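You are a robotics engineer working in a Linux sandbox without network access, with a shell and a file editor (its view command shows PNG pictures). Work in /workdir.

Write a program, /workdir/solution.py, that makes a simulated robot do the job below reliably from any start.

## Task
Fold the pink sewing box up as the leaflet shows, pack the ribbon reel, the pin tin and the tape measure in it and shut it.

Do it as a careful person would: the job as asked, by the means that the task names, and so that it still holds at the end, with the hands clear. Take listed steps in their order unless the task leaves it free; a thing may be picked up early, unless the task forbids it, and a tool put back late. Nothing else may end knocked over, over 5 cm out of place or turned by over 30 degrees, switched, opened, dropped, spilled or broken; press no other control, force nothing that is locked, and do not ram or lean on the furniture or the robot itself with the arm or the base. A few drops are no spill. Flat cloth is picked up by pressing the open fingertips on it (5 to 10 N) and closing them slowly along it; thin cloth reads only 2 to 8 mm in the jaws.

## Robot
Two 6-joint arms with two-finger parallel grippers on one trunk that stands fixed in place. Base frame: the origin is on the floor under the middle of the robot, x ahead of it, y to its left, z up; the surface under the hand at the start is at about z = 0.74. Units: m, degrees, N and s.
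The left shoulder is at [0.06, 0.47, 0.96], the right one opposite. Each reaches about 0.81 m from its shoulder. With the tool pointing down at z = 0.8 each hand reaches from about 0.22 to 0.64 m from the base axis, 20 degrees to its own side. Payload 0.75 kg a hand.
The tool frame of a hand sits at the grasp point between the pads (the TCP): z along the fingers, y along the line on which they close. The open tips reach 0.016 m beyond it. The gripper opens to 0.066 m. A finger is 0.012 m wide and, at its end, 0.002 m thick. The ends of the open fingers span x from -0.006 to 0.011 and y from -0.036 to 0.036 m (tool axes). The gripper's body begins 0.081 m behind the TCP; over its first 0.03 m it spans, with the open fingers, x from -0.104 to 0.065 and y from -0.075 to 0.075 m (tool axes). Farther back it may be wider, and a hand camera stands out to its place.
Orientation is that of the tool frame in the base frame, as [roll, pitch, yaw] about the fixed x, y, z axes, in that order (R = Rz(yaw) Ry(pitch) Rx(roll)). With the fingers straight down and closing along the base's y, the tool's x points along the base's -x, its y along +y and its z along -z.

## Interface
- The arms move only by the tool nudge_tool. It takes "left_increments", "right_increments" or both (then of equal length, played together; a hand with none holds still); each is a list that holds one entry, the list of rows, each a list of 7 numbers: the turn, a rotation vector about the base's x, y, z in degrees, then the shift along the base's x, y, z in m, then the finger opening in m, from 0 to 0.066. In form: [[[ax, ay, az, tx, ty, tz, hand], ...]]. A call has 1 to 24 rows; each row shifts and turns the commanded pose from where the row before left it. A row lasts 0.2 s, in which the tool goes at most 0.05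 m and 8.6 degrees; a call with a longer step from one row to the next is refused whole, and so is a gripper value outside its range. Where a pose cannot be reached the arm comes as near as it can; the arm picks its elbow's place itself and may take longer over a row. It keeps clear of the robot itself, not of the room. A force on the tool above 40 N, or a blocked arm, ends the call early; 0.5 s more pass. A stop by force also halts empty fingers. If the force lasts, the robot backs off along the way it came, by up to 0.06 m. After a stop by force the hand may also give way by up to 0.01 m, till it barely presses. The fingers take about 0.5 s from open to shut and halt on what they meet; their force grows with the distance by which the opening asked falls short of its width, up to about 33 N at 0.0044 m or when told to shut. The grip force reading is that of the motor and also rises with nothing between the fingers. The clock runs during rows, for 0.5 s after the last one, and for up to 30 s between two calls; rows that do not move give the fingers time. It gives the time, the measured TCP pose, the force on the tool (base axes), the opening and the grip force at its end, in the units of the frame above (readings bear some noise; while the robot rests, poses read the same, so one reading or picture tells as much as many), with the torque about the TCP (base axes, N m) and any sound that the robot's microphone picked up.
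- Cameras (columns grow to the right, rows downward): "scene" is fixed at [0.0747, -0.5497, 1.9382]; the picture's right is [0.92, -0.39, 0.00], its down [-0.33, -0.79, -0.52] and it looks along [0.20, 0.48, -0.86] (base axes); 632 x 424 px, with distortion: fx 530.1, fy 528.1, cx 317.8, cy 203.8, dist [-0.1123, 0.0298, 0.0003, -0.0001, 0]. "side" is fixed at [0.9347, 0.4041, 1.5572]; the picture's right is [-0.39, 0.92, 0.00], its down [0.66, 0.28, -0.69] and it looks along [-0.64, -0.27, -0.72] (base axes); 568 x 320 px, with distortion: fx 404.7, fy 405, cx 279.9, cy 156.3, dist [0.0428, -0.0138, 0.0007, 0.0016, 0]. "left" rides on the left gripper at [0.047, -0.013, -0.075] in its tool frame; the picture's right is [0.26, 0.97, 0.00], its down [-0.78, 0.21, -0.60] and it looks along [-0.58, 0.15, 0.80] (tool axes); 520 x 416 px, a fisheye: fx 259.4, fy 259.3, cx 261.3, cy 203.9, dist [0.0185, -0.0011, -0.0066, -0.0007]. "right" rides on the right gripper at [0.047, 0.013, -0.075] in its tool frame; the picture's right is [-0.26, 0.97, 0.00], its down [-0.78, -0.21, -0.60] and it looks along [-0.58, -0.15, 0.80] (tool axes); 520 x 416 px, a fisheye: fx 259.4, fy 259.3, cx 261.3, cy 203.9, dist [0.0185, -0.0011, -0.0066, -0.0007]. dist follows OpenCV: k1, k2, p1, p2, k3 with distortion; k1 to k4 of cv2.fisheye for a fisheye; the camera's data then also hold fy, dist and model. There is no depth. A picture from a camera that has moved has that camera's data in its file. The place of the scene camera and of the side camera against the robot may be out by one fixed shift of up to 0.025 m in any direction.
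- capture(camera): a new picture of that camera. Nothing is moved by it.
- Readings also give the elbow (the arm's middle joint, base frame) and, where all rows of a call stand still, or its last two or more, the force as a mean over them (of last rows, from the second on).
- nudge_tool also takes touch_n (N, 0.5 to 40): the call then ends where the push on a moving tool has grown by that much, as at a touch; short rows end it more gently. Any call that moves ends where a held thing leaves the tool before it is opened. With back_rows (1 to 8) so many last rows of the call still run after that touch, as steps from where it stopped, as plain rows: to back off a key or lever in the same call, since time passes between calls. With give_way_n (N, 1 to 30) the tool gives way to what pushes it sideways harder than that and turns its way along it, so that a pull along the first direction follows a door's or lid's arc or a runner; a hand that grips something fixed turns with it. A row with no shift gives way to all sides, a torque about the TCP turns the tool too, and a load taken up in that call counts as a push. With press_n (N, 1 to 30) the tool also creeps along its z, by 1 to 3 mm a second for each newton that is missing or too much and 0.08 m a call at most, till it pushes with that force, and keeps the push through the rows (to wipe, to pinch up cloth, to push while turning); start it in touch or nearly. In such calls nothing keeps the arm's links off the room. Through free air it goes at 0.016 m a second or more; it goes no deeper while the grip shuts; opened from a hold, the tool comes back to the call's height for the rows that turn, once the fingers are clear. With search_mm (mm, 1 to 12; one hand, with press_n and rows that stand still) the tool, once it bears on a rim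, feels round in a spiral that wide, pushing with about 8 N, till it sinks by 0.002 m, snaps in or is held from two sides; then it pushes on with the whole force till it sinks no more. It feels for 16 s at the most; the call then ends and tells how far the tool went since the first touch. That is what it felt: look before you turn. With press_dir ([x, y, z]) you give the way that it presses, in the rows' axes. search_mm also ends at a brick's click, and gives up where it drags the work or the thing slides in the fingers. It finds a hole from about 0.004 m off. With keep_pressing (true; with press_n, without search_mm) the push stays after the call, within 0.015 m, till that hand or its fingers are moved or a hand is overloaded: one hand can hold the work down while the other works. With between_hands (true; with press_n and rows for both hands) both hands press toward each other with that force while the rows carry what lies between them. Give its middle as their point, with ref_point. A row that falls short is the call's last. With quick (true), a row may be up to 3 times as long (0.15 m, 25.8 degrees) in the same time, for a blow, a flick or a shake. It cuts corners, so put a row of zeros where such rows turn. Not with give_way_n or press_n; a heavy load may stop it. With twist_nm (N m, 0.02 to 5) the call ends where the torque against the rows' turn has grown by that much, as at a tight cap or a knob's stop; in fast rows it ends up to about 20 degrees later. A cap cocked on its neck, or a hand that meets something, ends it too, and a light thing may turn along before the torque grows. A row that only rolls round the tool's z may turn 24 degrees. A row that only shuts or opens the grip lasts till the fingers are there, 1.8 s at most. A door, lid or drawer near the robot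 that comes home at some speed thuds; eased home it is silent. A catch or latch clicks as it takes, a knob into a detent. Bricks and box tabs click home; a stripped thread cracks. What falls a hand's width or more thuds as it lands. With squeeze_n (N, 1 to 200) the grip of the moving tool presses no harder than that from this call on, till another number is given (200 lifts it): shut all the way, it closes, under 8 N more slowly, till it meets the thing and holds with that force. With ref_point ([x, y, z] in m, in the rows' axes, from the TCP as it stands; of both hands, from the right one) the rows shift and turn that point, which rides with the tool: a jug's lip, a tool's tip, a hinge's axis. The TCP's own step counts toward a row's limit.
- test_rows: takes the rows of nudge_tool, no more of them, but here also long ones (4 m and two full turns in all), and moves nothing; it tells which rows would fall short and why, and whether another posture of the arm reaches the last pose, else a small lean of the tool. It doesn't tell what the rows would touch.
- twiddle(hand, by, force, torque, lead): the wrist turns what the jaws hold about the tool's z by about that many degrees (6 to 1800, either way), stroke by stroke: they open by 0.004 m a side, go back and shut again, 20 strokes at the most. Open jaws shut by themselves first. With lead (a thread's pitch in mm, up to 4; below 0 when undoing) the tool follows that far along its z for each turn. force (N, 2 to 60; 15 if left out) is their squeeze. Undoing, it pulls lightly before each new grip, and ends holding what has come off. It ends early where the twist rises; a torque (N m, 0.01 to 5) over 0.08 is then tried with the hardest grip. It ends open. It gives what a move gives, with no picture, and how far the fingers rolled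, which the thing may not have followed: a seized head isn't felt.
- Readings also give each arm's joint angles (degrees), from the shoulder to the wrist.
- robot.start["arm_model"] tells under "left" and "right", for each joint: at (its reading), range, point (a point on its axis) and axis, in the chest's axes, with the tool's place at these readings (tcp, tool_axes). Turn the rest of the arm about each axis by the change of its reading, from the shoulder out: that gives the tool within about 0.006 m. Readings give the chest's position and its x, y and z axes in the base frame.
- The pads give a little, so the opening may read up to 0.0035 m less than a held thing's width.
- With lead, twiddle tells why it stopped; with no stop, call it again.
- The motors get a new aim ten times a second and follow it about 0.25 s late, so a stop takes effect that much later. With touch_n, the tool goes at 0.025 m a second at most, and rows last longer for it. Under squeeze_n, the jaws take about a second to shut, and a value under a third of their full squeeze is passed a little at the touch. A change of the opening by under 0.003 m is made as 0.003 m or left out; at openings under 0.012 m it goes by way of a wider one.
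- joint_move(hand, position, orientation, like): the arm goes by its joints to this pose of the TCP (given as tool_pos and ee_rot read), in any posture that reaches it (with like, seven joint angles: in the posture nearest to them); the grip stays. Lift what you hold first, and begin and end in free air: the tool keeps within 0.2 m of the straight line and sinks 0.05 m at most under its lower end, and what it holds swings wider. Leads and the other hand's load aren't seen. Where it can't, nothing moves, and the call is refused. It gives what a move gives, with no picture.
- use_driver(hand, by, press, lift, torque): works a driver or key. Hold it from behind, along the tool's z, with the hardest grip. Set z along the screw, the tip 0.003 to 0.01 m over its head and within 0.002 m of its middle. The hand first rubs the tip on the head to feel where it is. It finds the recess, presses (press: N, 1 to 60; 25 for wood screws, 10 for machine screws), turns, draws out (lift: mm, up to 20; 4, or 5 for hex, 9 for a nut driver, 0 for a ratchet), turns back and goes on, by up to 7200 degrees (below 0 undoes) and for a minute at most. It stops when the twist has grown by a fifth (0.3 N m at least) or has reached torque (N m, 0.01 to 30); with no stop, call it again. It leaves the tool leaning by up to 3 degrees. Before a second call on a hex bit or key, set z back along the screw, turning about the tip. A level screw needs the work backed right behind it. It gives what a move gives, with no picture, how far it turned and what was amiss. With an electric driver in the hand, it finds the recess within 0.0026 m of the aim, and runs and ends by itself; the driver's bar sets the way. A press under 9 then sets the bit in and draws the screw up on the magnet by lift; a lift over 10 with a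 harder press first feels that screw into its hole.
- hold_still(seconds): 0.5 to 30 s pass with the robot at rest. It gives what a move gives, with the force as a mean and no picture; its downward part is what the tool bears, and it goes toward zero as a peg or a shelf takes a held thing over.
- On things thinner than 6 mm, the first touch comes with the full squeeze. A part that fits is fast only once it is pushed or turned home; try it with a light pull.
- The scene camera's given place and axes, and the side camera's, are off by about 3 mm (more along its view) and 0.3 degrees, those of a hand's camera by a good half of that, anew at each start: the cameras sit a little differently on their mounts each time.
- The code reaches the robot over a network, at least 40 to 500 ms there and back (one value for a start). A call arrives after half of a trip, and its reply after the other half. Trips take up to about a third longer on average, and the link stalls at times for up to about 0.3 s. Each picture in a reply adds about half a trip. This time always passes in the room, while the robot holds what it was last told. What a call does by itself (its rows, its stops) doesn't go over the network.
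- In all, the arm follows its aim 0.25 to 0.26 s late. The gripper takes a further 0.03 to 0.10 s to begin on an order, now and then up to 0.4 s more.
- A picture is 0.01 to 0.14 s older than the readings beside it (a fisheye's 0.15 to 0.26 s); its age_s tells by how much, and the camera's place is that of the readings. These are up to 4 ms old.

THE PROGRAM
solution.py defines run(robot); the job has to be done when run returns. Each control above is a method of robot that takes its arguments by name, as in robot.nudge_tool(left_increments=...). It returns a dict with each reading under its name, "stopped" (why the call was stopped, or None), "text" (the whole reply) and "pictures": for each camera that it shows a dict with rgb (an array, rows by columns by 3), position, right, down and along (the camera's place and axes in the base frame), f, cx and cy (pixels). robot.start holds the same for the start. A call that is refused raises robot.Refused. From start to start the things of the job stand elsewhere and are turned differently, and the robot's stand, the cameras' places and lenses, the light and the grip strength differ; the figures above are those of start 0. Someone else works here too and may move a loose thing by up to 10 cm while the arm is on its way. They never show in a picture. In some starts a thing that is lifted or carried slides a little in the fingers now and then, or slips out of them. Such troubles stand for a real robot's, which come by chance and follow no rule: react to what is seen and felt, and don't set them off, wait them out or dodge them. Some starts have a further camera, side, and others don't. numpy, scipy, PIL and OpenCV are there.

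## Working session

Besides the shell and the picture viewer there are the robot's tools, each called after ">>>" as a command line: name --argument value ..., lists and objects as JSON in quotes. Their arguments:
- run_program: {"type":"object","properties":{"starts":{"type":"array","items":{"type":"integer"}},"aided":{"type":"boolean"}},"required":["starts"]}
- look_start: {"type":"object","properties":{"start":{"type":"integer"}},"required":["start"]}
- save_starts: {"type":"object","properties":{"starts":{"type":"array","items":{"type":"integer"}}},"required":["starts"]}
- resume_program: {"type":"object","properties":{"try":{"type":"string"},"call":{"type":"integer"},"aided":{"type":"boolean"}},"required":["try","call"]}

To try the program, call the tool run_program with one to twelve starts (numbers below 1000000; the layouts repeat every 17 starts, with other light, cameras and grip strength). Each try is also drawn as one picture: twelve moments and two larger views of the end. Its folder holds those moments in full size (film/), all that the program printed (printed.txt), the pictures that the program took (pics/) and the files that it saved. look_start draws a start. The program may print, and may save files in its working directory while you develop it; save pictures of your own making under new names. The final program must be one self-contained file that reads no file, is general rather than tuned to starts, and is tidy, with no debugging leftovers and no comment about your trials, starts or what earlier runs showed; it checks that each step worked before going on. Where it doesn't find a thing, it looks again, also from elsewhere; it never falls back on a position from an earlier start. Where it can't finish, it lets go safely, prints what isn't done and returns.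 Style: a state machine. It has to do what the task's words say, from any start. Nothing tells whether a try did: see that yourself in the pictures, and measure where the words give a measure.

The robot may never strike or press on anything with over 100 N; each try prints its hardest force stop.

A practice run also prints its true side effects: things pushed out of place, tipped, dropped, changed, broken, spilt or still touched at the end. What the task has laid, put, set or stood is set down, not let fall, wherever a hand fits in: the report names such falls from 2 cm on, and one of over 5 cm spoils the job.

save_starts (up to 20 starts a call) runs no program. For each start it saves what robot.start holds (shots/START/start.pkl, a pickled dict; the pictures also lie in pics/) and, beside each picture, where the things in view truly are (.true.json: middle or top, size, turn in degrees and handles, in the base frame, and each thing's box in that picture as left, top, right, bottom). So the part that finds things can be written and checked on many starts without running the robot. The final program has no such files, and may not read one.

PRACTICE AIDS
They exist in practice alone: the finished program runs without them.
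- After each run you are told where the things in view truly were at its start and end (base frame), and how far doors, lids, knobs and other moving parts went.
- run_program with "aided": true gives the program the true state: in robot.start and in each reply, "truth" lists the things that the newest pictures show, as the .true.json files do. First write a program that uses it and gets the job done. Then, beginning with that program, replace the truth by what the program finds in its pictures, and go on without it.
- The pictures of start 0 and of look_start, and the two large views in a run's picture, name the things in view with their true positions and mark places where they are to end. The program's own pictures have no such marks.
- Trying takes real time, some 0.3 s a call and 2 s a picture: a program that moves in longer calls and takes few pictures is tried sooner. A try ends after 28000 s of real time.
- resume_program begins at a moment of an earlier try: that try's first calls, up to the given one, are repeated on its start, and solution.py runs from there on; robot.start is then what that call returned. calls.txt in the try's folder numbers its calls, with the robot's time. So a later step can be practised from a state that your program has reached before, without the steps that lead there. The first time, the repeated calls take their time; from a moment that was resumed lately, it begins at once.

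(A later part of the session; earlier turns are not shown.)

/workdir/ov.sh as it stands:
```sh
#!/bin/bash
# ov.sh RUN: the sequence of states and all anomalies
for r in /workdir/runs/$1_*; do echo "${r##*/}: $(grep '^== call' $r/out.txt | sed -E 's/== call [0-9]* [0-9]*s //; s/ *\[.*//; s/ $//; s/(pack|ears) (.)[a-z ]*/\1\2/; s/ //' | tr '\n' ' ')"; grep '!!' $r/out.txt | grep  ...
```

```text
truly, parts that move: pink sewing box left front ear turns from 90 (shut) to 0 (open) degrees: -0 at the start, -27.9 to 138.4 on the way, 89.6 at the end; pink sewing box left side turns from 90 (shut) to 0 (open) degrees: 0 at the start, 0 to 146.6 on the way, 89.8 at the end; pink sewing box front wall turns from 90 (shut) to 0 (open) degrees: -0 at the start, -0 to 90.5 on the way, 89.5 at the end; pink sewing box wall top turns from 90 (shut) to 0 (open) degrees: -0 at the start, -0 to 99.6 on the way, 82.6 at the end; pink sewing box inner wall turns from 90 (shut) to 0 (open) degrees: 0 at the start, 0 to 110.2 on the way, 96.5 at the end; pink sewing box left back ear turns from 90 (shut) to 0 (open) degrees: 0 at the start, -27.9 to 146.4 on the way, 89.6 at the end; pink sewing box right front ear turns from 90 (shut) to 0 (open) degrees: -0 at the start, -27.9 to 139.1 on the way, 89.6 at the end; pink sewing box back wall turns from 90 (shut) to 0 (open) degrees: -0 at the start, -2.3 to 90.5 on the way, 89.6 at the end
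The box is folded, packed and shut.

start 68: the program ran to its end; ended at 898 s after 544 calls; force stops 0; side effects: none; picture: runs/054_start68/film.png
truly, at the start (base frame, m): pink sewing box middle [0.34, 0.191, 0.741], turned 9.0 degrees; ribbon reel middle [0.507, -0.129, 0.753], turned -59.0 degrees; pink sewing box inside top [0.339, 0.193, 0.743], turned 9.0 degrees; pin tin middle [0.443, -0.184, 0.753], turned -45.0 degrees; tape measure middle [0.381, -0.241, 0.753], turned -39.0 degrees; pink sewing box right side middle [0.454, 0.209, 0.741], turned to 0.0 degrees (shut 90.0, open 0.0); pink sewing box front wall middle [0.359, 0.071, 0.741], turned to -0.0 degrees (shut 90.0, open 0.0); pink sewing box back wall middle [0.321, 0.311, 0.741], turned to -0.0 degrees (shut 90.0, open 0.0); pink sewing box left side middle [0.225, 0.173, 0.741], turned to 0.0 degrees (shut 90.0, open 0.0); pink sewing box right front ear middle [0.473, 0.088, 0.741], turned to -0.0 degrees (shut 90.0, open 0.0); pink sewing box wall top middle [0.363, 0.044, 0.741], turned to -0.0 degrees (shut 90.0, open 0.0); pink sewing box right back ear middle [0.435, 0.328, 0.741], turned to 0.0 degrees (shut 90.0, open 0.0); notions tray middle [0.443, -0.184, 0.744], turned -49.0 degrees; pink sewing box inner wall middle [0.367, 0.017, 0.741], turned to 0.0 degrees (shut 90.0, open 0.0); pink sewing box left front ear middle [0.244, 0.052, 0.741], turned to -0.0 degrees (shut 90.0, open 0.0); pink sewing box left back ear middle [0.206, 0.292, 0.741], turned to 0.0 degrees (shut 90.0, open 0.0)
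truly, at the end (base frame, m): pink sewing box inside top [0.389, 0.063, 0.743], turned 10.0 degrees; notions tray middle [0.447, -0.183, 0.744], turned -49.0 degrees; pink sewing box lid middle [0.389, 0.067, 0.787], turned to 92.4 degrees (shut 90.0, open 0.0); pink sewing box wall top middle [0.405, -0.03, 0.791], turned to 81.6 degrees (shut 90.0, open 0.0); pink sewing box left lid wing middle [0.303, 0.05, 0.768], turned to 87.9 degrees (shut 90.0, open 0.0); pink sewing box left side middle [0.299, 0.046, 0.766], turned to 89.6 degrees (shut 90.0, open 0.0); pink sewing box front wall middle [0.406, -0.034, 0.766], turned to 89.5 degrees (shut 90.0, open 0.0); pink sewing box inner wall middle [0.405, -0.027, 0.767], turned to 97.4 degrees (shut 90.0, open 0.0); pink sewing box left back ear middle [0.311, 0.143, 0.766], turned to 89.6 degrees (shut 90.0, open 0.0); pink sewing box back wall middle [0.373, 0.157, 0.766], turned to 89.7 degrees (shut 90.0, open 0.0); pink sewing box right lid wing middle [0.476, 0.079, 0.768], turned to 87.9 degrees (shut 90.0, open 0.0); pink sewing box right side middle [0.48, 0.077, 0.766], turned to 89.4 degrees (shut 90.0, open 0.0); red test lead middle [0.724, -0.191, 0.758]; yellow test lead middle [0.728, -0.169, 0.753]; blue test lead middle [0.733, -0.21, 0.754]; black test lead middle [0.737, -0.271, 0.758]
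truly, parts that move: pink sewing box right side turns from 90 (shut) to 0 (open) degrees: 0 at the start, 0 to 141.9 on the way, 89.4 at the end; pink sewing box front wall turns from 90 (shut) to 0 (open) degrees: -0 at the start, -0 to 90.5 on the way, 89.5 at the end; pink sewing box back wall turns from 90 (shut) to 0 (open) degrees: -0 at the start, -2.3 to 90.5 on the way, 89.7 at the end; pink sewing box left side turns from 90 (shut) to 0 (open) degrees: 0 at the start, 0 to 146.6 on the way, 89.6 at the end; pink sewing box right front ear turns from 90 (shut) to 0 (open) degrees: -0 at the start, -16.1 to 142.1 on the way, 89.6 at the end; pink sewing box wall top turns from 90 (shut) to 0 (open) degrees: -0 at the start, -0 to 97 on the way, 81.6 at the end; pink sewing box right back ear turns from 90 (shut) to 0 (open) degrees: 0 at the start, -16 to 152.3 on the way, 89.7 at the end; pink sewing box inner wall turns from 90 (shut) to 0 (open) degrees: 0 at the start, 0 to 109.8 on the way, 97.4 at the end
The box is folded, packed and shut.

start 69: the program ran to its end; ended at 1002 s after 515 calls; force stops 0; side effects: none; picture: runs/054_start69/film.png
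truly, at the start (base frame, m): pink sewing box middle [0.434, 0.162, 0.741], turned 10.0 degrees; ribbon reel middle [0.472, -0.26, 0.753], turned 107.0 degrees; pink sewing box inside top [0.434, 0.164, 0.743], turned 10.0 degrees; pin tin middle [0.548, -0.222, 0.753], turned 121.0 degrees; tape measure middle [0.623, -0.182, 0.753], turned 127.0 degrees; pink sewing box left front ear middle [0.34, 0.022, 0.741], turned to -0.0 degrees (shut 90.0, open 0.0); pink sewing box left side middle [0.319, 0.142, 0.741], turned to 0.0 degrees (shut 90.0, open 0.0); pink sewing box front wall middle [0.454, 0.042, 0.741], turned to -0.0 degrees (shut 90.0, open 0.0); pink sewing box wall top middle [0.459, 0.015, 0.741], turned to -0.0 degrees (shut 90.0, open 0.0); pink sewing box inner wall middle [0.463, -0.012, 0.741], turned to 0.0 degrees (shut 90.0, open 0.0); pink sewing box left back ear middle [0.299, 0.261, 0.741], turned to 0.0 degrees (shut 90.0, open 0.0); pink sewing box right front ear middle [0.569, 0.06, 0.741], turned to -0.0 degrees (shut 90.0, open 0.0); pink sewing box back wall middle [0.414, 0.281, 0.741], turned to -0.0 degrees (shut 90.0, open 0.0); pink sewing box right side middle [0.548, 0.181, 0.741], turned to 0.0 degrees (shut 90.0, open 0.0); pink sewing box right back ear middle [0.528, 0.3, 0.741], turned to 0.0 degrees (shut 90.0, open 0.0); notions tray middle [0.548, -0.222, 0.744], turned 117.0 degrees
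truly, at the end (base frame, m): pink sewing box inside top [0.393, 0.061, 0.743], turned 12.0 degrees; pink sewing box lid middle [0.393, 0.064, 0.787], turned to 91.6 degrees (shut 90.0, open 0.0); pink sewing box left lid wing middle [0.307, 0.043, 0.768], turned to 87.9 degrees (shut 90.0, open 0.0); pink sewing box left side middle [0.304, 0.041, 0.766], turned to 89.5 degrees (shut 90.0, open 0.0); pink sewing box wall top middle [0.413, -0.032, 0.791], turned to 81.7 degrees (shut 90.0, open 0.0); pink sewing box back wall middle [0.374, 0.154, 0.766], turned to 90.5 degrees (shut 90.0, open 0.0); pink sewing box inner wall middle [0.412, -0.028, 0.767], turned to 97.4 degrees (shut 90.0, open 0.0); pink sewing box front wall middle [0.413, -0.035, 0.766], turned to 89.5 degrees (shut 90.0, open 0.0); notions tray middle [0.548, -0.223, 0.744], turned 117.0 degrees; pink sewing box right side middle [0.483, 0.078, 0.766], turned to 89.4 degrees (shut 90.0, open 0.0)
truly, parts that move: pink sewing box left front ear turns from 90 (shut) to 0 (open) degrees: -0 at the start, -24.7 to 142 on the way, 89.6 at the end; pink sewing box left side turns from 90 (shut) to 0 (open) degrees: 0 at the start, 0 to 145 on the way, 89.5 at the end; pink sewing box front wall turns from 90 (shut) to 0 (open) degrees: -0 at the start, -0 to 90.5 on the way, 89.5 at the end; pink sewing box wall top turns from 90 (shut) to 0 (open) degrees: -0 at the start, -0 to 100.3 on the way, 81.7 at the end; pink sewing box inner wall turns from 90 (shut) to 0 (open) degrees: 0 at the start, 0 to 109.6 on the way, 97.4 at the end; pink sewing box left back ear turns from 90 (shut) to 0 (open) degrees: 0 at the start, -24.7 to 155.5 on the way, 91.8 at the end; pink sewing box right front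 ear turns from 90 (shut) to 0 (open) degrees: -0 at the start, -26.2 to 141.7 on the way, 89.6 at the end; pink sewing box back wall turns from 90 (shut) to 0 (open) degrees: -0 at the start, -2.4 to 90.5 on the way, 90.5 at the end
The box is folded, packed and shut.

start 70: the program ran to its end; ended at 935 s after 565 calls; force stops 0; side effects: none; picture: runs/054_start70/film.png
truly, at the start (base frame, m): pink sewing box middle [0.386, 0.127, 0.741], turned -16.0 degrees; ribbon reel middle [0.514, -0.287, 0.753], turned -111.0 degrees; pink sewing box inside top [0.387, 0.129, 0.743], turned -16.0 degrees; pin tin middle [0.431, -0.272, 0.753], turned -97.0 degrees; tape measure middle [0.347, -0.258, 0.753], turned -91.0 degrees; notions tray middle [0.431, -0.272, 0.744], turned -101.0 degrees; pink sewing box left front ear middle [0.24, 0.042, 0.741], turned to -0.0 degrees (shut 90.0, open 0.0); pink sewing box front wall middle [0.352, 0.011, 0.741], turned to -0.0 degrees (shut 90.0, open 0.0); pink sewing box wall top middle [0.344, -0.016, 0.741], turned to -0.0 degrees (shut 90.0, open 0.0); pink sewing box inner wall middle [0.336, -0.043, 0.741], turned to 0.0 degrees (shut 90.0, open 0.0); pink sewing box left side middle [0.275, 0.16, 0.741], turned to 0.0 degrees (shut 90.0, open 0.0); pink sewing box right front ear middle [0.463, -0.023, 0.741], turned to -0.0 degrees (shut 90.0, open 0.0); pink sewing box right side middle [0.498, 0.094, 0.741], turned to 0.0 degrees (shut 90.0, open 0.0); pink sewing box left back ear middle [0.309, 0.275, 0.741], turned to 0.0 degrees (shut 90.0, open 0.0); pink sewing box back wall middle [0.42, 0.243, 0.741], turned to -0.0 degrees (shut 90.0, open 0.0); pink sewing box right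 back ear middle [0.531, 0.21, 0.741], turned to 0.0 degrees (shut 90.0, open 0.0)
truly, at the end (base frame, m): pink sewing box inside top [0.397, 0.049, 0.743], turned 12.0 degrees; notions tray middle [0.431, -0.272, 0.744], turned -101.0 degrees; pink sewing box lid middle [0.397, 0.052, 0.787], turned to 92.0 degrees (shut 90.0, open 0.0); pink sewing box left lid wing middle [0.311, 0.032, 0.768], turned to 87.9 degrees (shut 90.0, open 0.0); pink sewing box left side middle [0.308, 0.029, 0.766], turned to 89.6 degrees (shut 90.0, open 0.0); pink sewing box wall top middle [0.417, -0.044, 0.791], turned to 90.0 degrees (shut 90.0, open 0.0); pink sewing box back wall middle [0.378, 0.142, 0.766], turned to 90.1 degrees (shut 90.0, open 0.0); pink sewing box inner wall middle [0.416, -0.04, 0.766], turned to 89.1 degrees (shut 90.0, open 0.0); pink sewing box lid flap middle [0.415, -0.037, 0.764], turned to 88.3 degrees (shut 90.0, open 0.0); pink sewing box front wall middle [0.417, -0.047, 0.766], turned to 89.4 degrees (shut 90.0, open 0.0); pink sewing box right side middle [0.488, 0.066, 0.766], turned to 89.4 degrees (shut 90.0, open 0.0); sewing box leaflet middle [0.736, 0.11, 0.873], turned -87.0 degrees; red test lead middle [0.769, -0.29, 0.758]
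truly, parts that move: pink sewing box left front ear turns from 90 (shut) to 0 (open) degrees: -0 at the start, -33.4 to 143.6 on the way, 89.6 at the end; pink sewing box front wall turns from 90 (shut) to 0 (open) degrees: -0 at the start, -0 to 90.7 on the way, 89.4 at the end; pink sewing box wall top turns from 90 (shut) to 0 (open) degrees: -0 at the start, -0 to 97.2 on the way, 90 at the end; pink sewing box inner wall turns from 90 (shut) to 0 (open) degrees: 0 at the start, 0 to 110.3 on the way, 89.1 at the end; pink sewing box left side turns from 90 (shut) to 0 (open) degrees: 0 at the start, 0 to 148 on the way, 89.6 at the end; pink sewing box right front ear turns from 90 (shut) to 0 (open) degrees: -0 at the start, -27.9 to 145.1 on the way, 89.6 at the end; pink sewing box right side turns from 90 (shut) to 0 (open) degrees: 0 at the start, 0 to 146.7 on the way, 89.4 at the end; pink sewing box left back ear turns from 90 (shut) to 0 (open) degrees: 0 at the start, -33.3 to 149.8 on the way, 89.7 at the end
The box is folded, packed and shut.

start 71: the program ran to its end; ended at 388 s after 264 calls; force stops 0; side effects: none; picture: runs/054_start71/film.png
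truly, at the start (base frame, m): pink sewing box middle [0.462, 0.097, 0.741], turned 13.0 degrees; ribbon reel middle [0.493, -0.229, 0.753], turned -60.0 degrees; pink sewing box inside top [0.461, 0.099, 0.743], turned 13.0 degrees; pin tin middle [0.428, -0.283, 0.753], turned -46.0 degrees; tape measure middle [0.365, -0.339, 0.753], turned -40.0 degrees; pink sewing box left side middle [0.348, 0.071, 0.741], turned to 0.0 degrees (shut 90.0, open 0.0); pink sewing box left front ear middle [0.375, -0.048, 0.741], turned to -0.0 degrees (shut 90.0, open 0.0); pink sewing box left back ear middle [0.322, 0.189, 0.741], turned to 0.0 degrees (shut 90.0, open 0.0); pink sewing box front wall middle [0.488, -0.021, 0.741], turned to -0.0 degrees (shut 90.0, open 0.0); pink sewing box wall top middle [0.495, -0.048, 0.741], turned to -0.0 degrees (shut 90.0, open 0.0); pink sewing box back wall middle [0.435, 0.215, 0.741], turned to -0.0 degrees (shut 90.0, open 0.0); pink sewing box inner wall middle [0.501, -0.075, 0.741], turned to 0.0 degrees (shut 90.0, open 0.0); pink sewing box right side middle [0.575, 0.123, 0.741], turned to 0.0 degrees (shut 90.0, open 0.0); pink sewing box right front ear middle [0.602, 0.003, 0.741], turned to -0.0 degrees (shut 90.0, open 0.0); notions tray middle [0.428, -0.283, 0.744], turned -50.0 degrees; pink sewing box left lid wing middle [0.305, 0.308, 0.741], turned to 0.0 degrees (shut 90.0, open 0.0)
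truly, at the end (base frame, m): pink sewing box middle [0.393, 0.129, 0.742], turned 5.0 degrees; ribbon reel middle [0.493, -0.229, 0.753], turned -60.0 degrees; pink sewing box inside top [0.393, 0.131, 0.743], turned 5.0 degrees; pin tin middle [0.428, -0.283, 0.753], turned -46.0 degrees; tape measure middle [0.365, -0.339, 0.753], turned -40.0 degrees; notions tray middle [0.428, -0.283, 0.744], turned -50.0 degrees; pink sewing box left side middle [0.299, 0.121, 0.766], turned to 81.7 degrees (shut 90.0, open 0.0); pink sewing box left back ear middle [0.318, 0.216, 0.77], turned to 90.2 degrees (shut 90.0, open 0.0); pink sewing box left front ear middle [0.303, -0.001, 0.765], turned to -11.3 degrees (shut 90.0, open 0.0); pink sewing box right side middle [0.489, 0.137, 0.766], turned to 80.8 degrees (shut 90.0, open 0.0); pink sewing box right back ear middle [0.454, 0.228, 0.77], turned to 90.0 degrees (shut 90.0, open 0.0); pink sewing box front wall middle [0.404, 0.009, 0.742], turned to 0.0 degrees (shut 90.0, open 0.0); pink sewing box back wall middle [0.383, 0.25, 0.741], turned to -0.0 degrees (shut 90.0, open 0.0); pink sewing box wall top middle [0.406, -0.019, 0.742], turned to -0.0 degrees (shut 90.0, open 0.0); pink sewing box right front ear middle [0.504, 0.016, 0.765], turned to -11.2 degrees (shut 90.0, open 0.0); pink sewing box inner wall middle [0.408, -0.047, 0.742], turned to -0.0 degrees (shut 90.0, open 0.0)
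truly, parts that move: pink sewing box left side turns from 90 (shut) to 0 (open) degrees: 0 at the start, 0 to 145.5 on the way, 81.7 at the end; pink sewing box left front ear turns from 90 (shut) to 0 (open) degrees: -0 at the start, -26 to -0 on the way, -11.3 at the end; pink sewing box left back ear turns from 90 (shut) to 0 (open) degrees: 0 at the start, -26 to 153.2 on the way, 90.2 at the end; pink sewing box front wall turns from 90 (shut) to 0 (open) degrees: -0 at the start, -0 to 4 on the way, 0 at the end; pink sewing box wall top turns from 90 (shut) to 0 (open) degrees: -0 at the start, -0 to -0 on the way, -0 at the end; pink sewing box back wall turns from 90 (shut) to 0 (open) degrees: -0 at the start, -0 to 8.3 on the way, -0 at the end; pink sewing box inner wall turns from 90 (shut) to 0 (open) degrees: 0 at the start, 0 to 0 on the way, -0 at the end; pink sewing box right side turns from 90 (shut) to 0 (open) degrees: 0 at the start, 0 to 145.6 on the way, 80.8 at the end
ears: the right hand has no room
ears: the right hand has no room
ears: the right hand has no room
ears: the right hand has no room
Not finished. This step and those after it are not done: ears front ear

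start 73: the program ran to its end; ended at 922 s after 494 calls; force stops 0; side effects: none; picture: runs/054_start73/film.png
truly, at the start (base frame, m): pink sewing box middle [0.355, 0.1, 0.741], turned 15.0 degrees; ribbon reel middle [0.288, -0.29, 0.753], turned 64.0 degrees; pink sewing box inside top [0.354, 0.101, 0.743], turned 15.0 degrees; pin tin middle [0.37, -0.313, 0.753], turned 78.0 degrees; tape measure middle [0.452, -0.333, 0.753], turned 84.0 degrees; pink sewing box front wall middle [0.386, -0.017, 0.741], turned to -0.0 degrees (shut 90.0, open 0.0); pink sewing box wall top middle [0.394, -0.044, 0.741], turned to -0.0 degrees (shut 90.0, open 0.0); pink sewing box inner wall middle [0.401, -0.071, 0.741], turned to 0.0 degrees (shut 90.0, open 0.0); pink sewing box left front ear middle [0.275, -0.049, 0.741], turned to -0.0 degrees (shut 90.0, open 0.0); notions tray middle [0.37, -0.313, 0.744], turned 74.0 degrees; pink sewing box left side middle [0.242, 0.069, 0.741], turned to 0.0 degrees (shut 90.0, open 0.0); pink sewing box right front ear middle [0.499, 0.012, 0.741], turned to -0.0 degrees (shut 90.0, open 0.0); pink sewing box right side middle [0.467, 0.13, 0.741], turned to 0.0 degrees (shut 90.0, open 0.0); pink sewing box back wall middle [0.323, 0.217, 0.741], turned to -0.0 degrees (shut 90.0, open 0.0); pink sewing box left back ear middle [0.211, 0.186, 0.741], turned to 0.0 degrees (shut 90.0, open 0.0); pink sewing box right back ear middle [0.435, 0.247, 0.741], turned to 0.0 degrees (shut 90.0, open 0.0)
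truly, at the end (base frame, m): pink sewing box inside top [0.398, 0.047, 0.743], turned 12.0 degrees; notions tray middle [0.37, -0.313, 0.744], turned 75.0 degrees; pink sewing box lid middle [0.397, 0.052, 0.787], turned to 93.4 degrees (shut 90.0, open 0.0); pink sewing box left lid wing middle [0.312, 0.031, 0.768], turned to 87.9 degrees (shut 90.0, open 0.0); pink sewing box left side middle [0.308, 0.027, 0.766], turned to 89.6 degrees (shut 90.0, open 0.0); pink sewing box wall top middle [0.418, -0.046, 0.791], turned to 81.8 degrees (shut 90.0, open 0.0); pink sewing box back wall middle [0.378, 0.141, 0.766], turned to 88.7 degrees (shut 90.0, open 0.0); pink sewing box inner wall middle [0.417, -0.042, 0.767], turned to 97.3 degrees (shut 90.0, open 0.0); pink sewing box front wall middle [0.418, -0.049, 0.766], turned to 89.5 degrees (shut 90.0, open 0.0); pink sewing box right lid wing middle [0.483, 0.067, 0.768], turned to 87.9 degrees (shut 90.0, open 0.0); pink sewing box right side middle [0.488, 0.065, 0.766], turned to 89.7 degrees (shut 90.0, open 0.0); red test lead middle [0.74, -0.324, 0.758]; yellow test lead middle [0.747, -0.304, 0.753]; sewing box leaflet middle [0.717, 0.112, 0.873], turned -83.0 degrees; blue test lead middle [0.746, -0.345, 0.754]; black test lead middle [0.742, -0.406, 0.758]
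truly, parts that move: pink sewing box front wall turns from 90 (shut) to 0 (open) degrees: -0 at the start, -0 to 90.5 on the way, 89.5 at the end; pink sewing box wall top turns from 90 (shut) to 0 (open) degrees: -0 at the start, -0 to 98.9 on the way, 81.8 at the end; pink sewing box inner wall turns from 90 (shut) to 0 (open) degrees: 0 at the start, 0 to 109.8 on the way, 97.3 at the end; pink sewing box left front ear turns from 90 (shut) to 0 (open) degrees: -0 at the start, -24 to 148.8 on the way, 89.6 at the end; pink sewing box left side turns from 90 (shut) to 0 (open) degrees: 0 at the start, 0 to 144.7 on the way, 89.6 at the end; pink sewing box right front ear turns from 90 (shut) to 0 (open) degrees: -0 at the start, -25.9 to 139.6 on the way, 89.6 at the end; pink sewing box right side turns from 90 (shut) to 0 (open) degrees: 0 at the start, 0 to 145.4 on the way, 89.7 at the end; pink sewing box back wall turns from 90 (shut) to 0 (open) degrees: -0 at the start, -2.3 to 90.5 on the way, 88.7 at the end
The box is folded, packed and shut.

start 74: the program ran to its end; ended at 931 s after 534 calls; force stops 0; side effects: none; picture: runs/054_start74/film.png
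truly, at the start (base frame, m): pink sewing box middle [0.477, 0.201, 0.741], turned -2.0 degrees; ribbon reel middle [0.358, -0.129, 0.753], turned 55.0 degrees; pink sewing box inside top [0.477, 0.203, 0.743], turned -2.0 degrees; pin tin middle [0.435, -0.164, 0.753], turned 69.0 degrees; tape measure middle [0.513, -0.197, 0.753], turned 75.0 degrees; pink sewing box left side middle [0.361, 0.206, 0.741], turned to 0.0 degrees (shut 90.0, open 0.0); pink sewing box left back ear middle [0.366, 0.327, 0.741], turned to 0.0 degrees (shut 90.0, open 0.0); pink sewing box back wall middle [0.482, 0.323, 0.741], turned to -0.0 degrees (shut 90.0, open 0.0); notions tray middle [0.435, -0.164, 0.744], turned 65.0 degrees; pink sewing box left front ear middle [0.357, 0.084, 0.741], turned to -0.0 degrees (shut 90.0, open 0.0); pink sewing box front wall middle [0.473, 0.08, 0.741], turned to -0.0 degrees (shut 90.0, open 0.0); pink sewing box right side middle [0.593, 0.197, 0.741], turned to 0.0 degrees (shut 90.0, open 0.0); pink sewing box wall top middle [0.472, 0.052, 0.741], turned to -0.0 degrees (shut 90.0, open 0.0); pink sewing box right back ear middle [0.598, 0.318, 0.741], turned to 0.0 degrees (shut 90.0, open 0.0); pink sewing box inner wall middle [0.471, 0.025, 0.741], turned to 0.0 degrees (shut 90.0, open 0.0); pink sewing box left lid wing middle [0.381, 0.446, 0.741], turned to 0.0 degrees (shut 90.0, open 0.0)
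truly, at the end (base frame, m): pink sewing box inside top [0.409, 0.068, 0.743], turned 11.0 degrees; pink sewing box wall top middle [0.427, -0.026, 0.791], turned to 81.1 degrees (shut 90.0, open 0.0); notions tray middle [0.433, -0.163, 0.744], turned 65.0 degrees; pink sewing box lid middle [0.408, 0.072, 0.787], turned to 92.6 degrees (shut 90.0, open 0.0); pink sewing box left lid wing middle [0.323, 0.053, 0.768], turned to 87.9 degrees (shut 90.0, open 0.0); pink sewing box front wall middle [0.427, -0.029, 0.766], turned to 89.5 degrees (shut 90.0, open 0.0); pink sewing box left side middle [0.319, 0.049, 0.766], turned to 89.8 degrees (shut 90.0, open 0.0); pink sewing box inner wall middle [0.426, -0.022, 0.767], turned to 98.0 degrees (shut 90.0, open 0.0); pink sewing box left back ear middle [0.329, 0.146, 0.766], turned to 89.6 degrees (shut 90.0, open 0.0); pink sewing box back wall middle [0.391, 0.161, 0.766], turned to 89.4 degrees (shut 90.0, open 0.0); pink sewing box right side middle [0.499, 0.083, 0.766], turned to 89.7 degrees (shut 90.0, open 0.0)
truly, parts that move: pink sewing box left side turns from 90 (shut) to 0 (open) degrees: 0 at the start, 0 to 145.2 on the way, 89.8 at the end; pink sewing box left back ear turns from 90 (shut) to 0 (open) degrees: 0 at the start, -25.2 to 148.8 on the way, 89.6 at the end; pink sewing box back wall turns from 90 (shut) to 0 (open) degrees: -0 at the start, -2.3 to 90.5 on the way, 89.4 at the end; pink sewing box left front ear turns from 90 (shut) to 0 (open) degrees: -0 at the start, -25.2 to 143.2 on the way, 89.6 at the end; pink sewing box front wall turns from 90 (shut) to 0 (open) degrees: -0 at the start, -0 to 90.5 on the way, 89.5 at the end; pink sewing box right side turns from 90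 (shut) to 0 (open) degrees: 0 at the start, 0 to 145.3 on the way, 89.7 at the end; pink sewing box wall top turns from 90 (shut) to 0 (open) degrees: -0 at the start, -0 to 97.2 on the way, 81.1 at the end; pink sewing box right back ear turns from 90 (shut) to 0 (open) degrees: 0 at the start, -25.3 to 153.8 on the way, 90.2 at the end
The box is folded, packed and shut.

start 75: the program ran to its end; ended at 976 s after 509 calls; force stops 0; side effects: none; picture: runs/054_start75/film.png
truly, at the start (base frame, m): pink sewing box middle [0.439, 0.14, 0.741], turned 25.0 degrees; ribbon reel middle [0.44, -0.366, 0.753], turned 130.0 degrees; pink sewing box inside top [0.438, 0.142, 0.743], turned 25.0 degrees; pin tin middle [0.495, -0.3, 0.753], turned 144.0 degrees; tape measure middle [0.547, -0.234, 0.753], turned 150.0 degrees; pink sewing box left side middle [0.334, 0.091, 0.741], turned to 0.0 degrees (shut 90.0, open 0.0); pink sewing box left front ear middle [0.386, -0.02, 0.741], turned to -0.0 degrees (shut 90.0, open 0.0); notions tray middle [0.495, -0.3, 0.744], turned 140.0 degrees; pink sewing box front wall middle [0.491, 0.03, 0.741], turned to -0.0 degrees (shut 90.0, open 0.0); pink sewing box wall top middle [0.503, 0.005, 0.741], turned to -0.0 degrees (shut 90.0, open 0.0); pink sewing box inner wall middle [0.514, -0.02, 0.741], turned to 0.0 degrees (shut 90.0, open 0.0); pink sewing box left back ear middle [0.283, 0.2, 0.741], turned to 0.0 degrees (shut 90.0, open 0.0); pink sewing box back wall middle [0.388, 0.25, 0.741], turned to -0.0 degrees (shut 90.0, open 0.0); pink sewing box right side middle [0.544, 0.19, 0.741], turned to 0.0 degrees (shut 90.0, open 0.0); pink sewing box right front ear middle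 [0.596, 0.079, 0.741], turned to -0.0 degrees (shut 90.0, open 0.0); pink sewing box right back ear middle [0.493, 0.299, 0.741], turned to 0.0 degrees (shut 90.0, open 0.0)
truly, at the end (base frame, m): pink sewing box inside top [0.409, 0.061, 0.743], turned 13.0 degrees; pink sewing box lid middle [0.408, 0.064, 0.787], turned to 92.1 degrees (shut 90.0, open 0.0); notions tray middle [0.495, -0.301, 0.744], turned 140.0 degrees; pink sewing box left lid wing middle [0.323, 0.042, 0.768], turned to 87.9 degrees (shut 90.0, open 0.0); pink sewing box left side middle [0.32, 0.039, 0.766], turned to 89.4 degrees (shut 90.0, open 0.0); pink sewing box wall top middle [0.43, -0.032, 0.791], turned to 83.4 degrees (shut 90.0, open 0.0); pink sewing box back wall middle [0.388, 0.154, 0.766], turned to 90.0 degrees (shut 90.0, open 0.0); pink sewing box inner wall middle [0.429, -0.028, 0.767], turned to 95.7 degrees (shut 90.0, open 0.0); pink sewing box lid flap middle [0.428, -0.025, 0.764], turned to 88.2 degrees (shut 90.0, open 0.0); pink sewing box front wall middle [0.43, -0.035, 0.766], turned to 89.4 degrees (shut 90.0, open 0.0); pink sewing box right side middle [0.498, 0.08, 0.766], turned to 89.8 degrees (shut 90.0, open 0.0)
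truly, parts that move: pink sewing box left side turns from 90 (shut) to 0 (open) degrees: 0 at the start, 0 to 143.8 on the way, 89.4 at the end; pink sewing box left front ear turns from 90 (shut) to 0 (open) degrees: -0 at the start, -21.5 to 142.5 on the way, 89.6 at the end; pink sewing box front wall turns from 90 (shut) to 0 (open) degrees: -0 at the start, -0 to 90.5 on the way, 89.4 at the end; pink sewing box wall top turns from 90 (shut) to 0 (open) degrees: -0 at the start, -0 to 98.5 on the way, 83.4 at the end; pink sewing box inner wall turns from 90 (shut) to 0 (open) degrees: 0 at the start, 0 to 107.7 on the way, 95.7 at the end; pink sewing box left back ear turns from 90 (shut) to 0 (open) degrees: 0 at the start, -21.5 to 150.4 on the way, 89.6 at the end; pink sewing box back wall turns from 90 (shut) to 0 (open) degrees: -0 at the start, -2.3 to 90.5 on the way, 90 at the end; pink sewing box right side turns from 90 (shut) to 0 (open) degrees: 0 at the start, 0 to 146.6 on the way, 89.8 at the end
The box is folded, packed and shut.

start 76: the program ran to its end; ended at 921 s after 509 calls; force stops 0; side effects: none; picture: runs/054_start76/film.png
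truly, at the start (base frame, m): pink sewing box middle [0.355, 0.109, 0.741], turned 9.0 degrees; ribbon reel middle [0.408, -0.384, 0.753], turned -167.0 degrees; pink sewing box inside top [0.355, 0.111, 0.743], turned 9.0 degrees; pin tin middle [0.376, -0.305, 0.753], turned -153.0 degrees; tape measure middle [0.341, -0.228, 0.753], turned -147.0 degrees; pink sewing box front wall middle [0.373, -0.011, 0.741], turned to -0.0 degrees (shut 90.0, open 0.0); pink sewing box wall top middle [0.377, -0.039, 0.741], turned to -0.0 degrees (shut 90.0, open 0.0); pink sewing box inner wall middle [0.382, -0.066, 0.741], turned to 0.0 degrees (shut 90.0, open 0.0); pink sewing box left front ear middle [0.259, -0.03, 0.741], turned to -0.0 degrees (shut 90.0, open 0.0); notions tray middle [0.376, -0.305, 0.744], turned -157.0 degrees; pink sewing box left side middle [0.24, 0.091, 0.741], turned to 0.0 degrees (shut 90.0, open 0.0); pink sewing box right front ear middle [0.488, 0.005, 0.741], turned to -0.0 degrees (shut 90.0, open 0.0); pink sewing box right side middle [0.47, 0.126, 0.741], turned to 0.0 degrees (shut 90.0, open 0.0); pink sewing box back wall middle [0.337, 0.229, 0.741], turned to -0.0 degrees (shut 90.0, open 0.0); pink sewing box left back ear middle [0.222, 0.211, 0.741], turned to 0.0 degrees (shut 90.0, open 0.0); pink sewing box right back ear middle [0.451, 0.246, 0.741], turned to 0.0 degrees (shut 90.0, open 0.0)
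truly, at the end (base frame, m): pink sewing box inside top [0.403, 0.048, 0.743], turned 11.0 degrees; notions tray middle [0.375, -0.305, 0.744], turned -157.0 degrees; pink sewing box lid middle [0.402, 0.05, 0.787], turned to 91.6 degrees (shut 90.0, open 0.0); pink sewing box left lid wing middle [0.317, 0.032, 0.768], turned to 87.8 degrees (shut 90.0, open 0.0); pink sewing box left side middle [0.313, 0.029, 0.766], turned to 89.4 degrees (shut 90.0, open 0.0); pink sewing box wall top middle [0.42, -0.046, 0.791], turned to 83.5 degrees (shut 90.0, open 0.0); pink sewing box back wall middle [0.385, 0.141, 0.766], turned to 90.5 degrees (shut 90.0, open 0.0); pink sewing box inner wall middle [0.42, -0.042, 0.767], turned to 95.6 degrees (shut 90.0, open 0.0); pink sewing box lid flap middle [0.419, -0.039, 0.764], turned to 88.7 degrees (shut 90.0, open 0.0); pink sewing box front wall middle [0.421, -0.049, 0.766], turned to 89.4 degrees (shut 90.0, open 0.0); pink sewing box right lid wing middle [0.489, 0.064, 0.768], turned to 87.8 degrees (shut 90.0, open 0.0); pink sewing box right side middle [0.493, 0.063, 0.766], turned to 89.4 degrees (shut 90.0, open 0.0); red test lead middle [0.719, -0.317, 0.758]; yellow test lead middle [0.727, -0.296, 0.753]; blue test lead middle [0.725, -0.337, 0.754]; black test lead middle [0.719, -0.398, 0.758]
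truly, parts that move: pink sewing box front wall turns from 90 (shut) to 0 (open) degrees: -0 at the start, -0 to 90.5 on the way, 89.4 at the end; pink sewing box wall top turns from 90 (shut) to 0 (open) degrees: -0 at the start, -0 to 98 on the way, 83.5 at the end; pink sewing box inner wall turns from 90 (shut) to 0 (open) degrees: 0 at the start, 0 to 105 on the way, 95.6 at the end; pink sewing box left front ear turns from 90 (shut) to 0 (open) degrees: -0 at the start, -24.8 to 143.4 on the way, 89.6 at the end; pink sewing box left side turns from 90 (shut) to 0 (open) degrees: 0 at the start, 0 to 145 on the way, 89.4 at the end; pink sewing box right front ear turns from 90 (shut) to 0 (open) degrees: -0 at the start, -20.3 to 136.7 on the way, 89.6 at the end; pink sewing box right side turns from 90 (shut) to 0 (open) degrees: 0 at the start, 0 to 143.4 on the way, 89.4 at the end; pink sewing box back wall turns from 90 (shut) to 0 (open) degrees: -0 at the start, -2.3 to 90.5 on the way, 90.5 at the end
The box is folded, packed and shut.

start 83: the program ran to its end; ended at 1055 s after 538 calls; force stops 0; side effects: none; picture: runs/054_start83/film.png
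truly, at the start (base frame, m): pink sewing box middle [0.403, 0.082, 0.741], turned -2.0 degrees; ribbon reel middle [0.492, -0.251, 0.753], turned -86.0 degrees; pink sewing box inside top [0.404, 0.084, 0.743], turned -2.0 degrees; pin tin middle [0.409, -0.272, 0.753], turned -72.0 degrees; tape measure middle [0.328, -0.295, 0.753], turned -66.0 degrees; notions tray middle [0.409, -0.272, 0.744], turned -76.0 degrees; pink sewing box left front ear middle [0.283, -0.037, 0.741], turned to -0.0 degrees (shut 90.0, open 0.0); pink sewing box left side middle [0.287, 0.086, 0.741], turned to 0.0 degrees (shut 90.0, open 0.0); pink sewing box front wall middle [0.399, -0.039, 0.741], turned to -0.0 degrees (shut 90.0, open 0.0); pink sewing box wall top middle [0.399, -0.067, 0.741], turned to -0.0 degrees (shut 90.0, open 0.0); pink sewing box inner wall middle [0.398, -0.095, 0.741], turned to 0.0 degrees (shut 90.0, open 0.0); pink sewing box left back ear middle [0.292, 0.206, 0.741], turned to 0.0 degrees (shut 90.0, open 0.0); pink sewing box back wall middle [0.407, 0.203, 0.741], turned to -0.0 degrees (shut 90.0, open 0.0); pink sewing box right front ear middle [0.515, -0.044, 0.741], turned to -0.0 degrees (shut 90.0, open 0.0); pink sewing box right side middle [0.52, 0.078, 0.741], turned to 0.0 degrees (shut 90.0, open 0.0); red test lead middle [0.721, -0.368, 0.758]
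truly, at the end (base frame, m): pink sewing box inside top [0.406, 0.053, 0.743], turned 13.0 degrees; notions tray middle [0.409, -0.272, 0.744], turned -76.0 degrees; pink sewing box lid middle [0.405, 0.056, 0.787], turned to 92.0 degrees (shut 90.0, open 0.0); pink sewing box left lid wing middle [0.32, 0.034, 0.768], turned to 87.9 degrees (shut 90.0, open 0.0); pink sewing box left side middle [0.317, 0.031, 0.766], turned to 89.4 degrees (shut 90.0, open 0.0); pink sewing box wall top middle [0.427, -0.04, 0.791], turned to 81.5 degrees (shut 90.0, open 0.0); pink sewing box back wall middle [0.385, 0.146, 0.766], turned to 90.1 degrees (shut 90.0, open 0.0); pink sewing box inner wall middle [0.426, -0.036, 0.767], turned to 97.5 degrees (shut 90.0, open 0.0); pink sewing box lid flap middle [0.425, -0.033, 0.764], turned to 88.3 degrees (shut 90.0, open 0.0); pink sewing box front wall middle [0.428, -0.043, 0.766], turned to 89.5 degrees (shut 90.0, open 0.0); pink sewing box right side middle [0.496, 0.072, 0.766], turned to 89.4 degrees (shut 90.0, open 0.0); red test lead middle [0.721, -0.368, 0.758]; yellow test lead middle [0.73, -0.349, 0.753]; blue test lead middle [0.726, -0.39, 0.754]; black test lead middle [0.717, -0.45, 0.758]; sewing box leaflet middle [0.745, 0.063, 0.873], turned -100.0 degrees
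truly, parts that move: pink sewing box left front ear turns from 90 (shut) to 0 (open) degrees: -0 at the start, -27.9 to 140.3 on the way, 89.6 at the end; pink sewing box left side turns from 90 (shut) to 0 (open) degrees: 0 at the start, 0 to 146.4 on the way, 89.4 at the end; pink sewing box front wall turns from 90 (shut) to 0 (open) degrees: -0 at the start, -0 to 90.5 on the way, 89.5 at the end; pink sewing box wall top turns from 90 (shut) to 0 (open) degrees: -0 at the start, -0 to 100.7 on the way, 81.5 at the end; pink sewing box inner wall turns from 90 (shut) to 0 (open) degrees: 0 at the start, 0 to 109.8 on the way, 97.5 at the end; pink sewing box left back ear turns from 90 (shut) to 0 (open) degrees: 0 at the start, -27.9 to 151.1 on the way, 89.6 at the end; pink sewing box back wall turns from 90 (shut) to 0 (open) degrees: -0 at the start, -2.3 to 90.5 on the way, 90.1 at the end; pink sewing box right front ear turns from 90 (shut) to 0 (open) degrees: -0 at the start, -24.5 to 136.8 on the way, 89.6 at the end
The box is folded, packed and shut.
```

```bash
cd /workdir && wc -l src/*.py && ./ov.sh 054 | cut -c1-400 | head -120
```

```text
  479 src/a_base.py
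  365 src/b_sight.py
  263 src/c_bench.py
  762 src/d_job.py
 1869 total
054_start55: calibrate survey slide crease-1 slide crease1 side1 slide side-1 slide slide earsb earsf earsf square1 kink front knee slide wrap recover recover recover slide wrap back wing1 wing-1 flap packr packp packt shut 
   !! STOP 370 
   !! STOP 371 
   !! FAULT wrap stopped in row 3 (left hand)
   !! STOP 372 
   !! FAULT recover stopped in row 3 (left hand)
   !! STOP 373 
   !! FAULT recover stopped in row 3 (left hand)
054_start60: calibrate survey slide slide crease-1 crease1 side1 side-1 earsb earsf square1 square-1 kink front knee slide slide wrap back wing1 wing-1 flap packr packp packt shut 
   choose ears:1333 right [0 45 -110 45] -0 reach 
054_start65: calibrate survey slide slide crease-1 slide crease1 side1 slide side-1 slide slide earsb earsb earsf square1 kink front knee slide slide wrap back wing1 wing-1 flap packr packp packt shut 
054_start68: calibrate survey drag slide crease-1 slide crease1 side1 slide side-1 slide slide earsb earsf square1 kink front knee slide wrap back wing1 wing-1 flap packr packp packt shut drag 
   !! STOP 363 
054_start69: calibrate survey slide crease-1 slide crease1 side1 slide side-1 slide earsb earsf square1 kink front knee slide slide wrap back wing1 wing-1 flap packr packp packt shut 
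   choose ears:1333 right [0 45 -109 45] -0 reach 
054_start70: calibrate survey slide slide crease-1 slide crease1 side1 slide side-1 slide slide earsb earsb earsf square1 kink front knee slide slide slide wrap back wing1 wing-1 flap packr packp packt shut 
054_start71: calibrate survey slide crease-1 slide crease1 side1 slide side-1 slide earsb earsf recover earsf recover earsf recover earsf recover recover 
   !! NOROOM ears:1333 [(-4, 'shoulder', '[0 45 -109 45]'), (-5, 'straight', '[0 50 -124 45]'), (-5, 'shoulder', '[0 45 -124 45]')]
   !! FAULT ears front ear the right hand has no room [1333, 1961, 457]
   !! NOROOM ears:1333 [(-4, 'straight', '[0 50 -124 45]'), (-5, 'shoulder', '[0 45 -109 45]'), (-5, 'shoulder', '[0 45 -124 45]')]
   !! FAULT ears front ear the right hand has no room [1333, 1961, 457]
   !! NOROOM ears:1333 [(-4, 'straight', '[0 50 -124 45]'), (-4, 'shoulder', '[0 45 -109 45]'), (-5, 'shoulder', '[0 45 -124 45]')]
   !! FAULT ears front ear the right hand has no room [1333, 1961, 457]
   !! NOROOM ears:1333 [(-4, 'straight', '[0 50 -124 45]'), (-4, 'shoulder', '[0 45 -109 45]'), (-5, 'shoulder', '[0 45 -124 45]')]
   !! FAULT ears front ear the right hand has no room [1333, 1961, 457]
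054_start73: calibrate survey slide crease-1 crease1 side1 side-1 slide earsb earsf square1 kink front knee slide slide wrap back wing1 wing-1 flap packr packp packt shut 
   choose ears:1333 right [0 45 -108 45] 1 reach 
054_start74: calibrate survey drag slide slide crease-1 slide slide crease1 side1 slide side-1 slide earsb earsf square1 kink front knee slide slide wrap back wing1 wing-1 flap packr packp packt shut clear drag 
   choose ears:1333 right [0 50 -108 45] 2 shoulder 
054_start75: calibrate survey slide slide crease-1 slide crease1 side1 slide side-1 slide earsb earsf square1 kink front knee slide slide wrap back wing1 wing-1 flap packr packp packt shut 
   choose ears:1333 right [0 45 -110 45] -0 reach 
054_start76: calibrate survey slide crease-1 crease1 side1 side-1 slide slide earsb earsf square1 kink front knee slide slide wrap back wing1 wing-1 flap packr packp packt shut 
054_start83: calibrate survey slide slide crease-1 slide crease1 side1 slide side-1 slide earsb earsb earsf square1 kink front knee slide slide wrap back wing1 wing-1 flap packr packp packt shut 
   choose ears:1333 right [0 50 -110 45] 2 shoulder 
   !! STOP 385 
```

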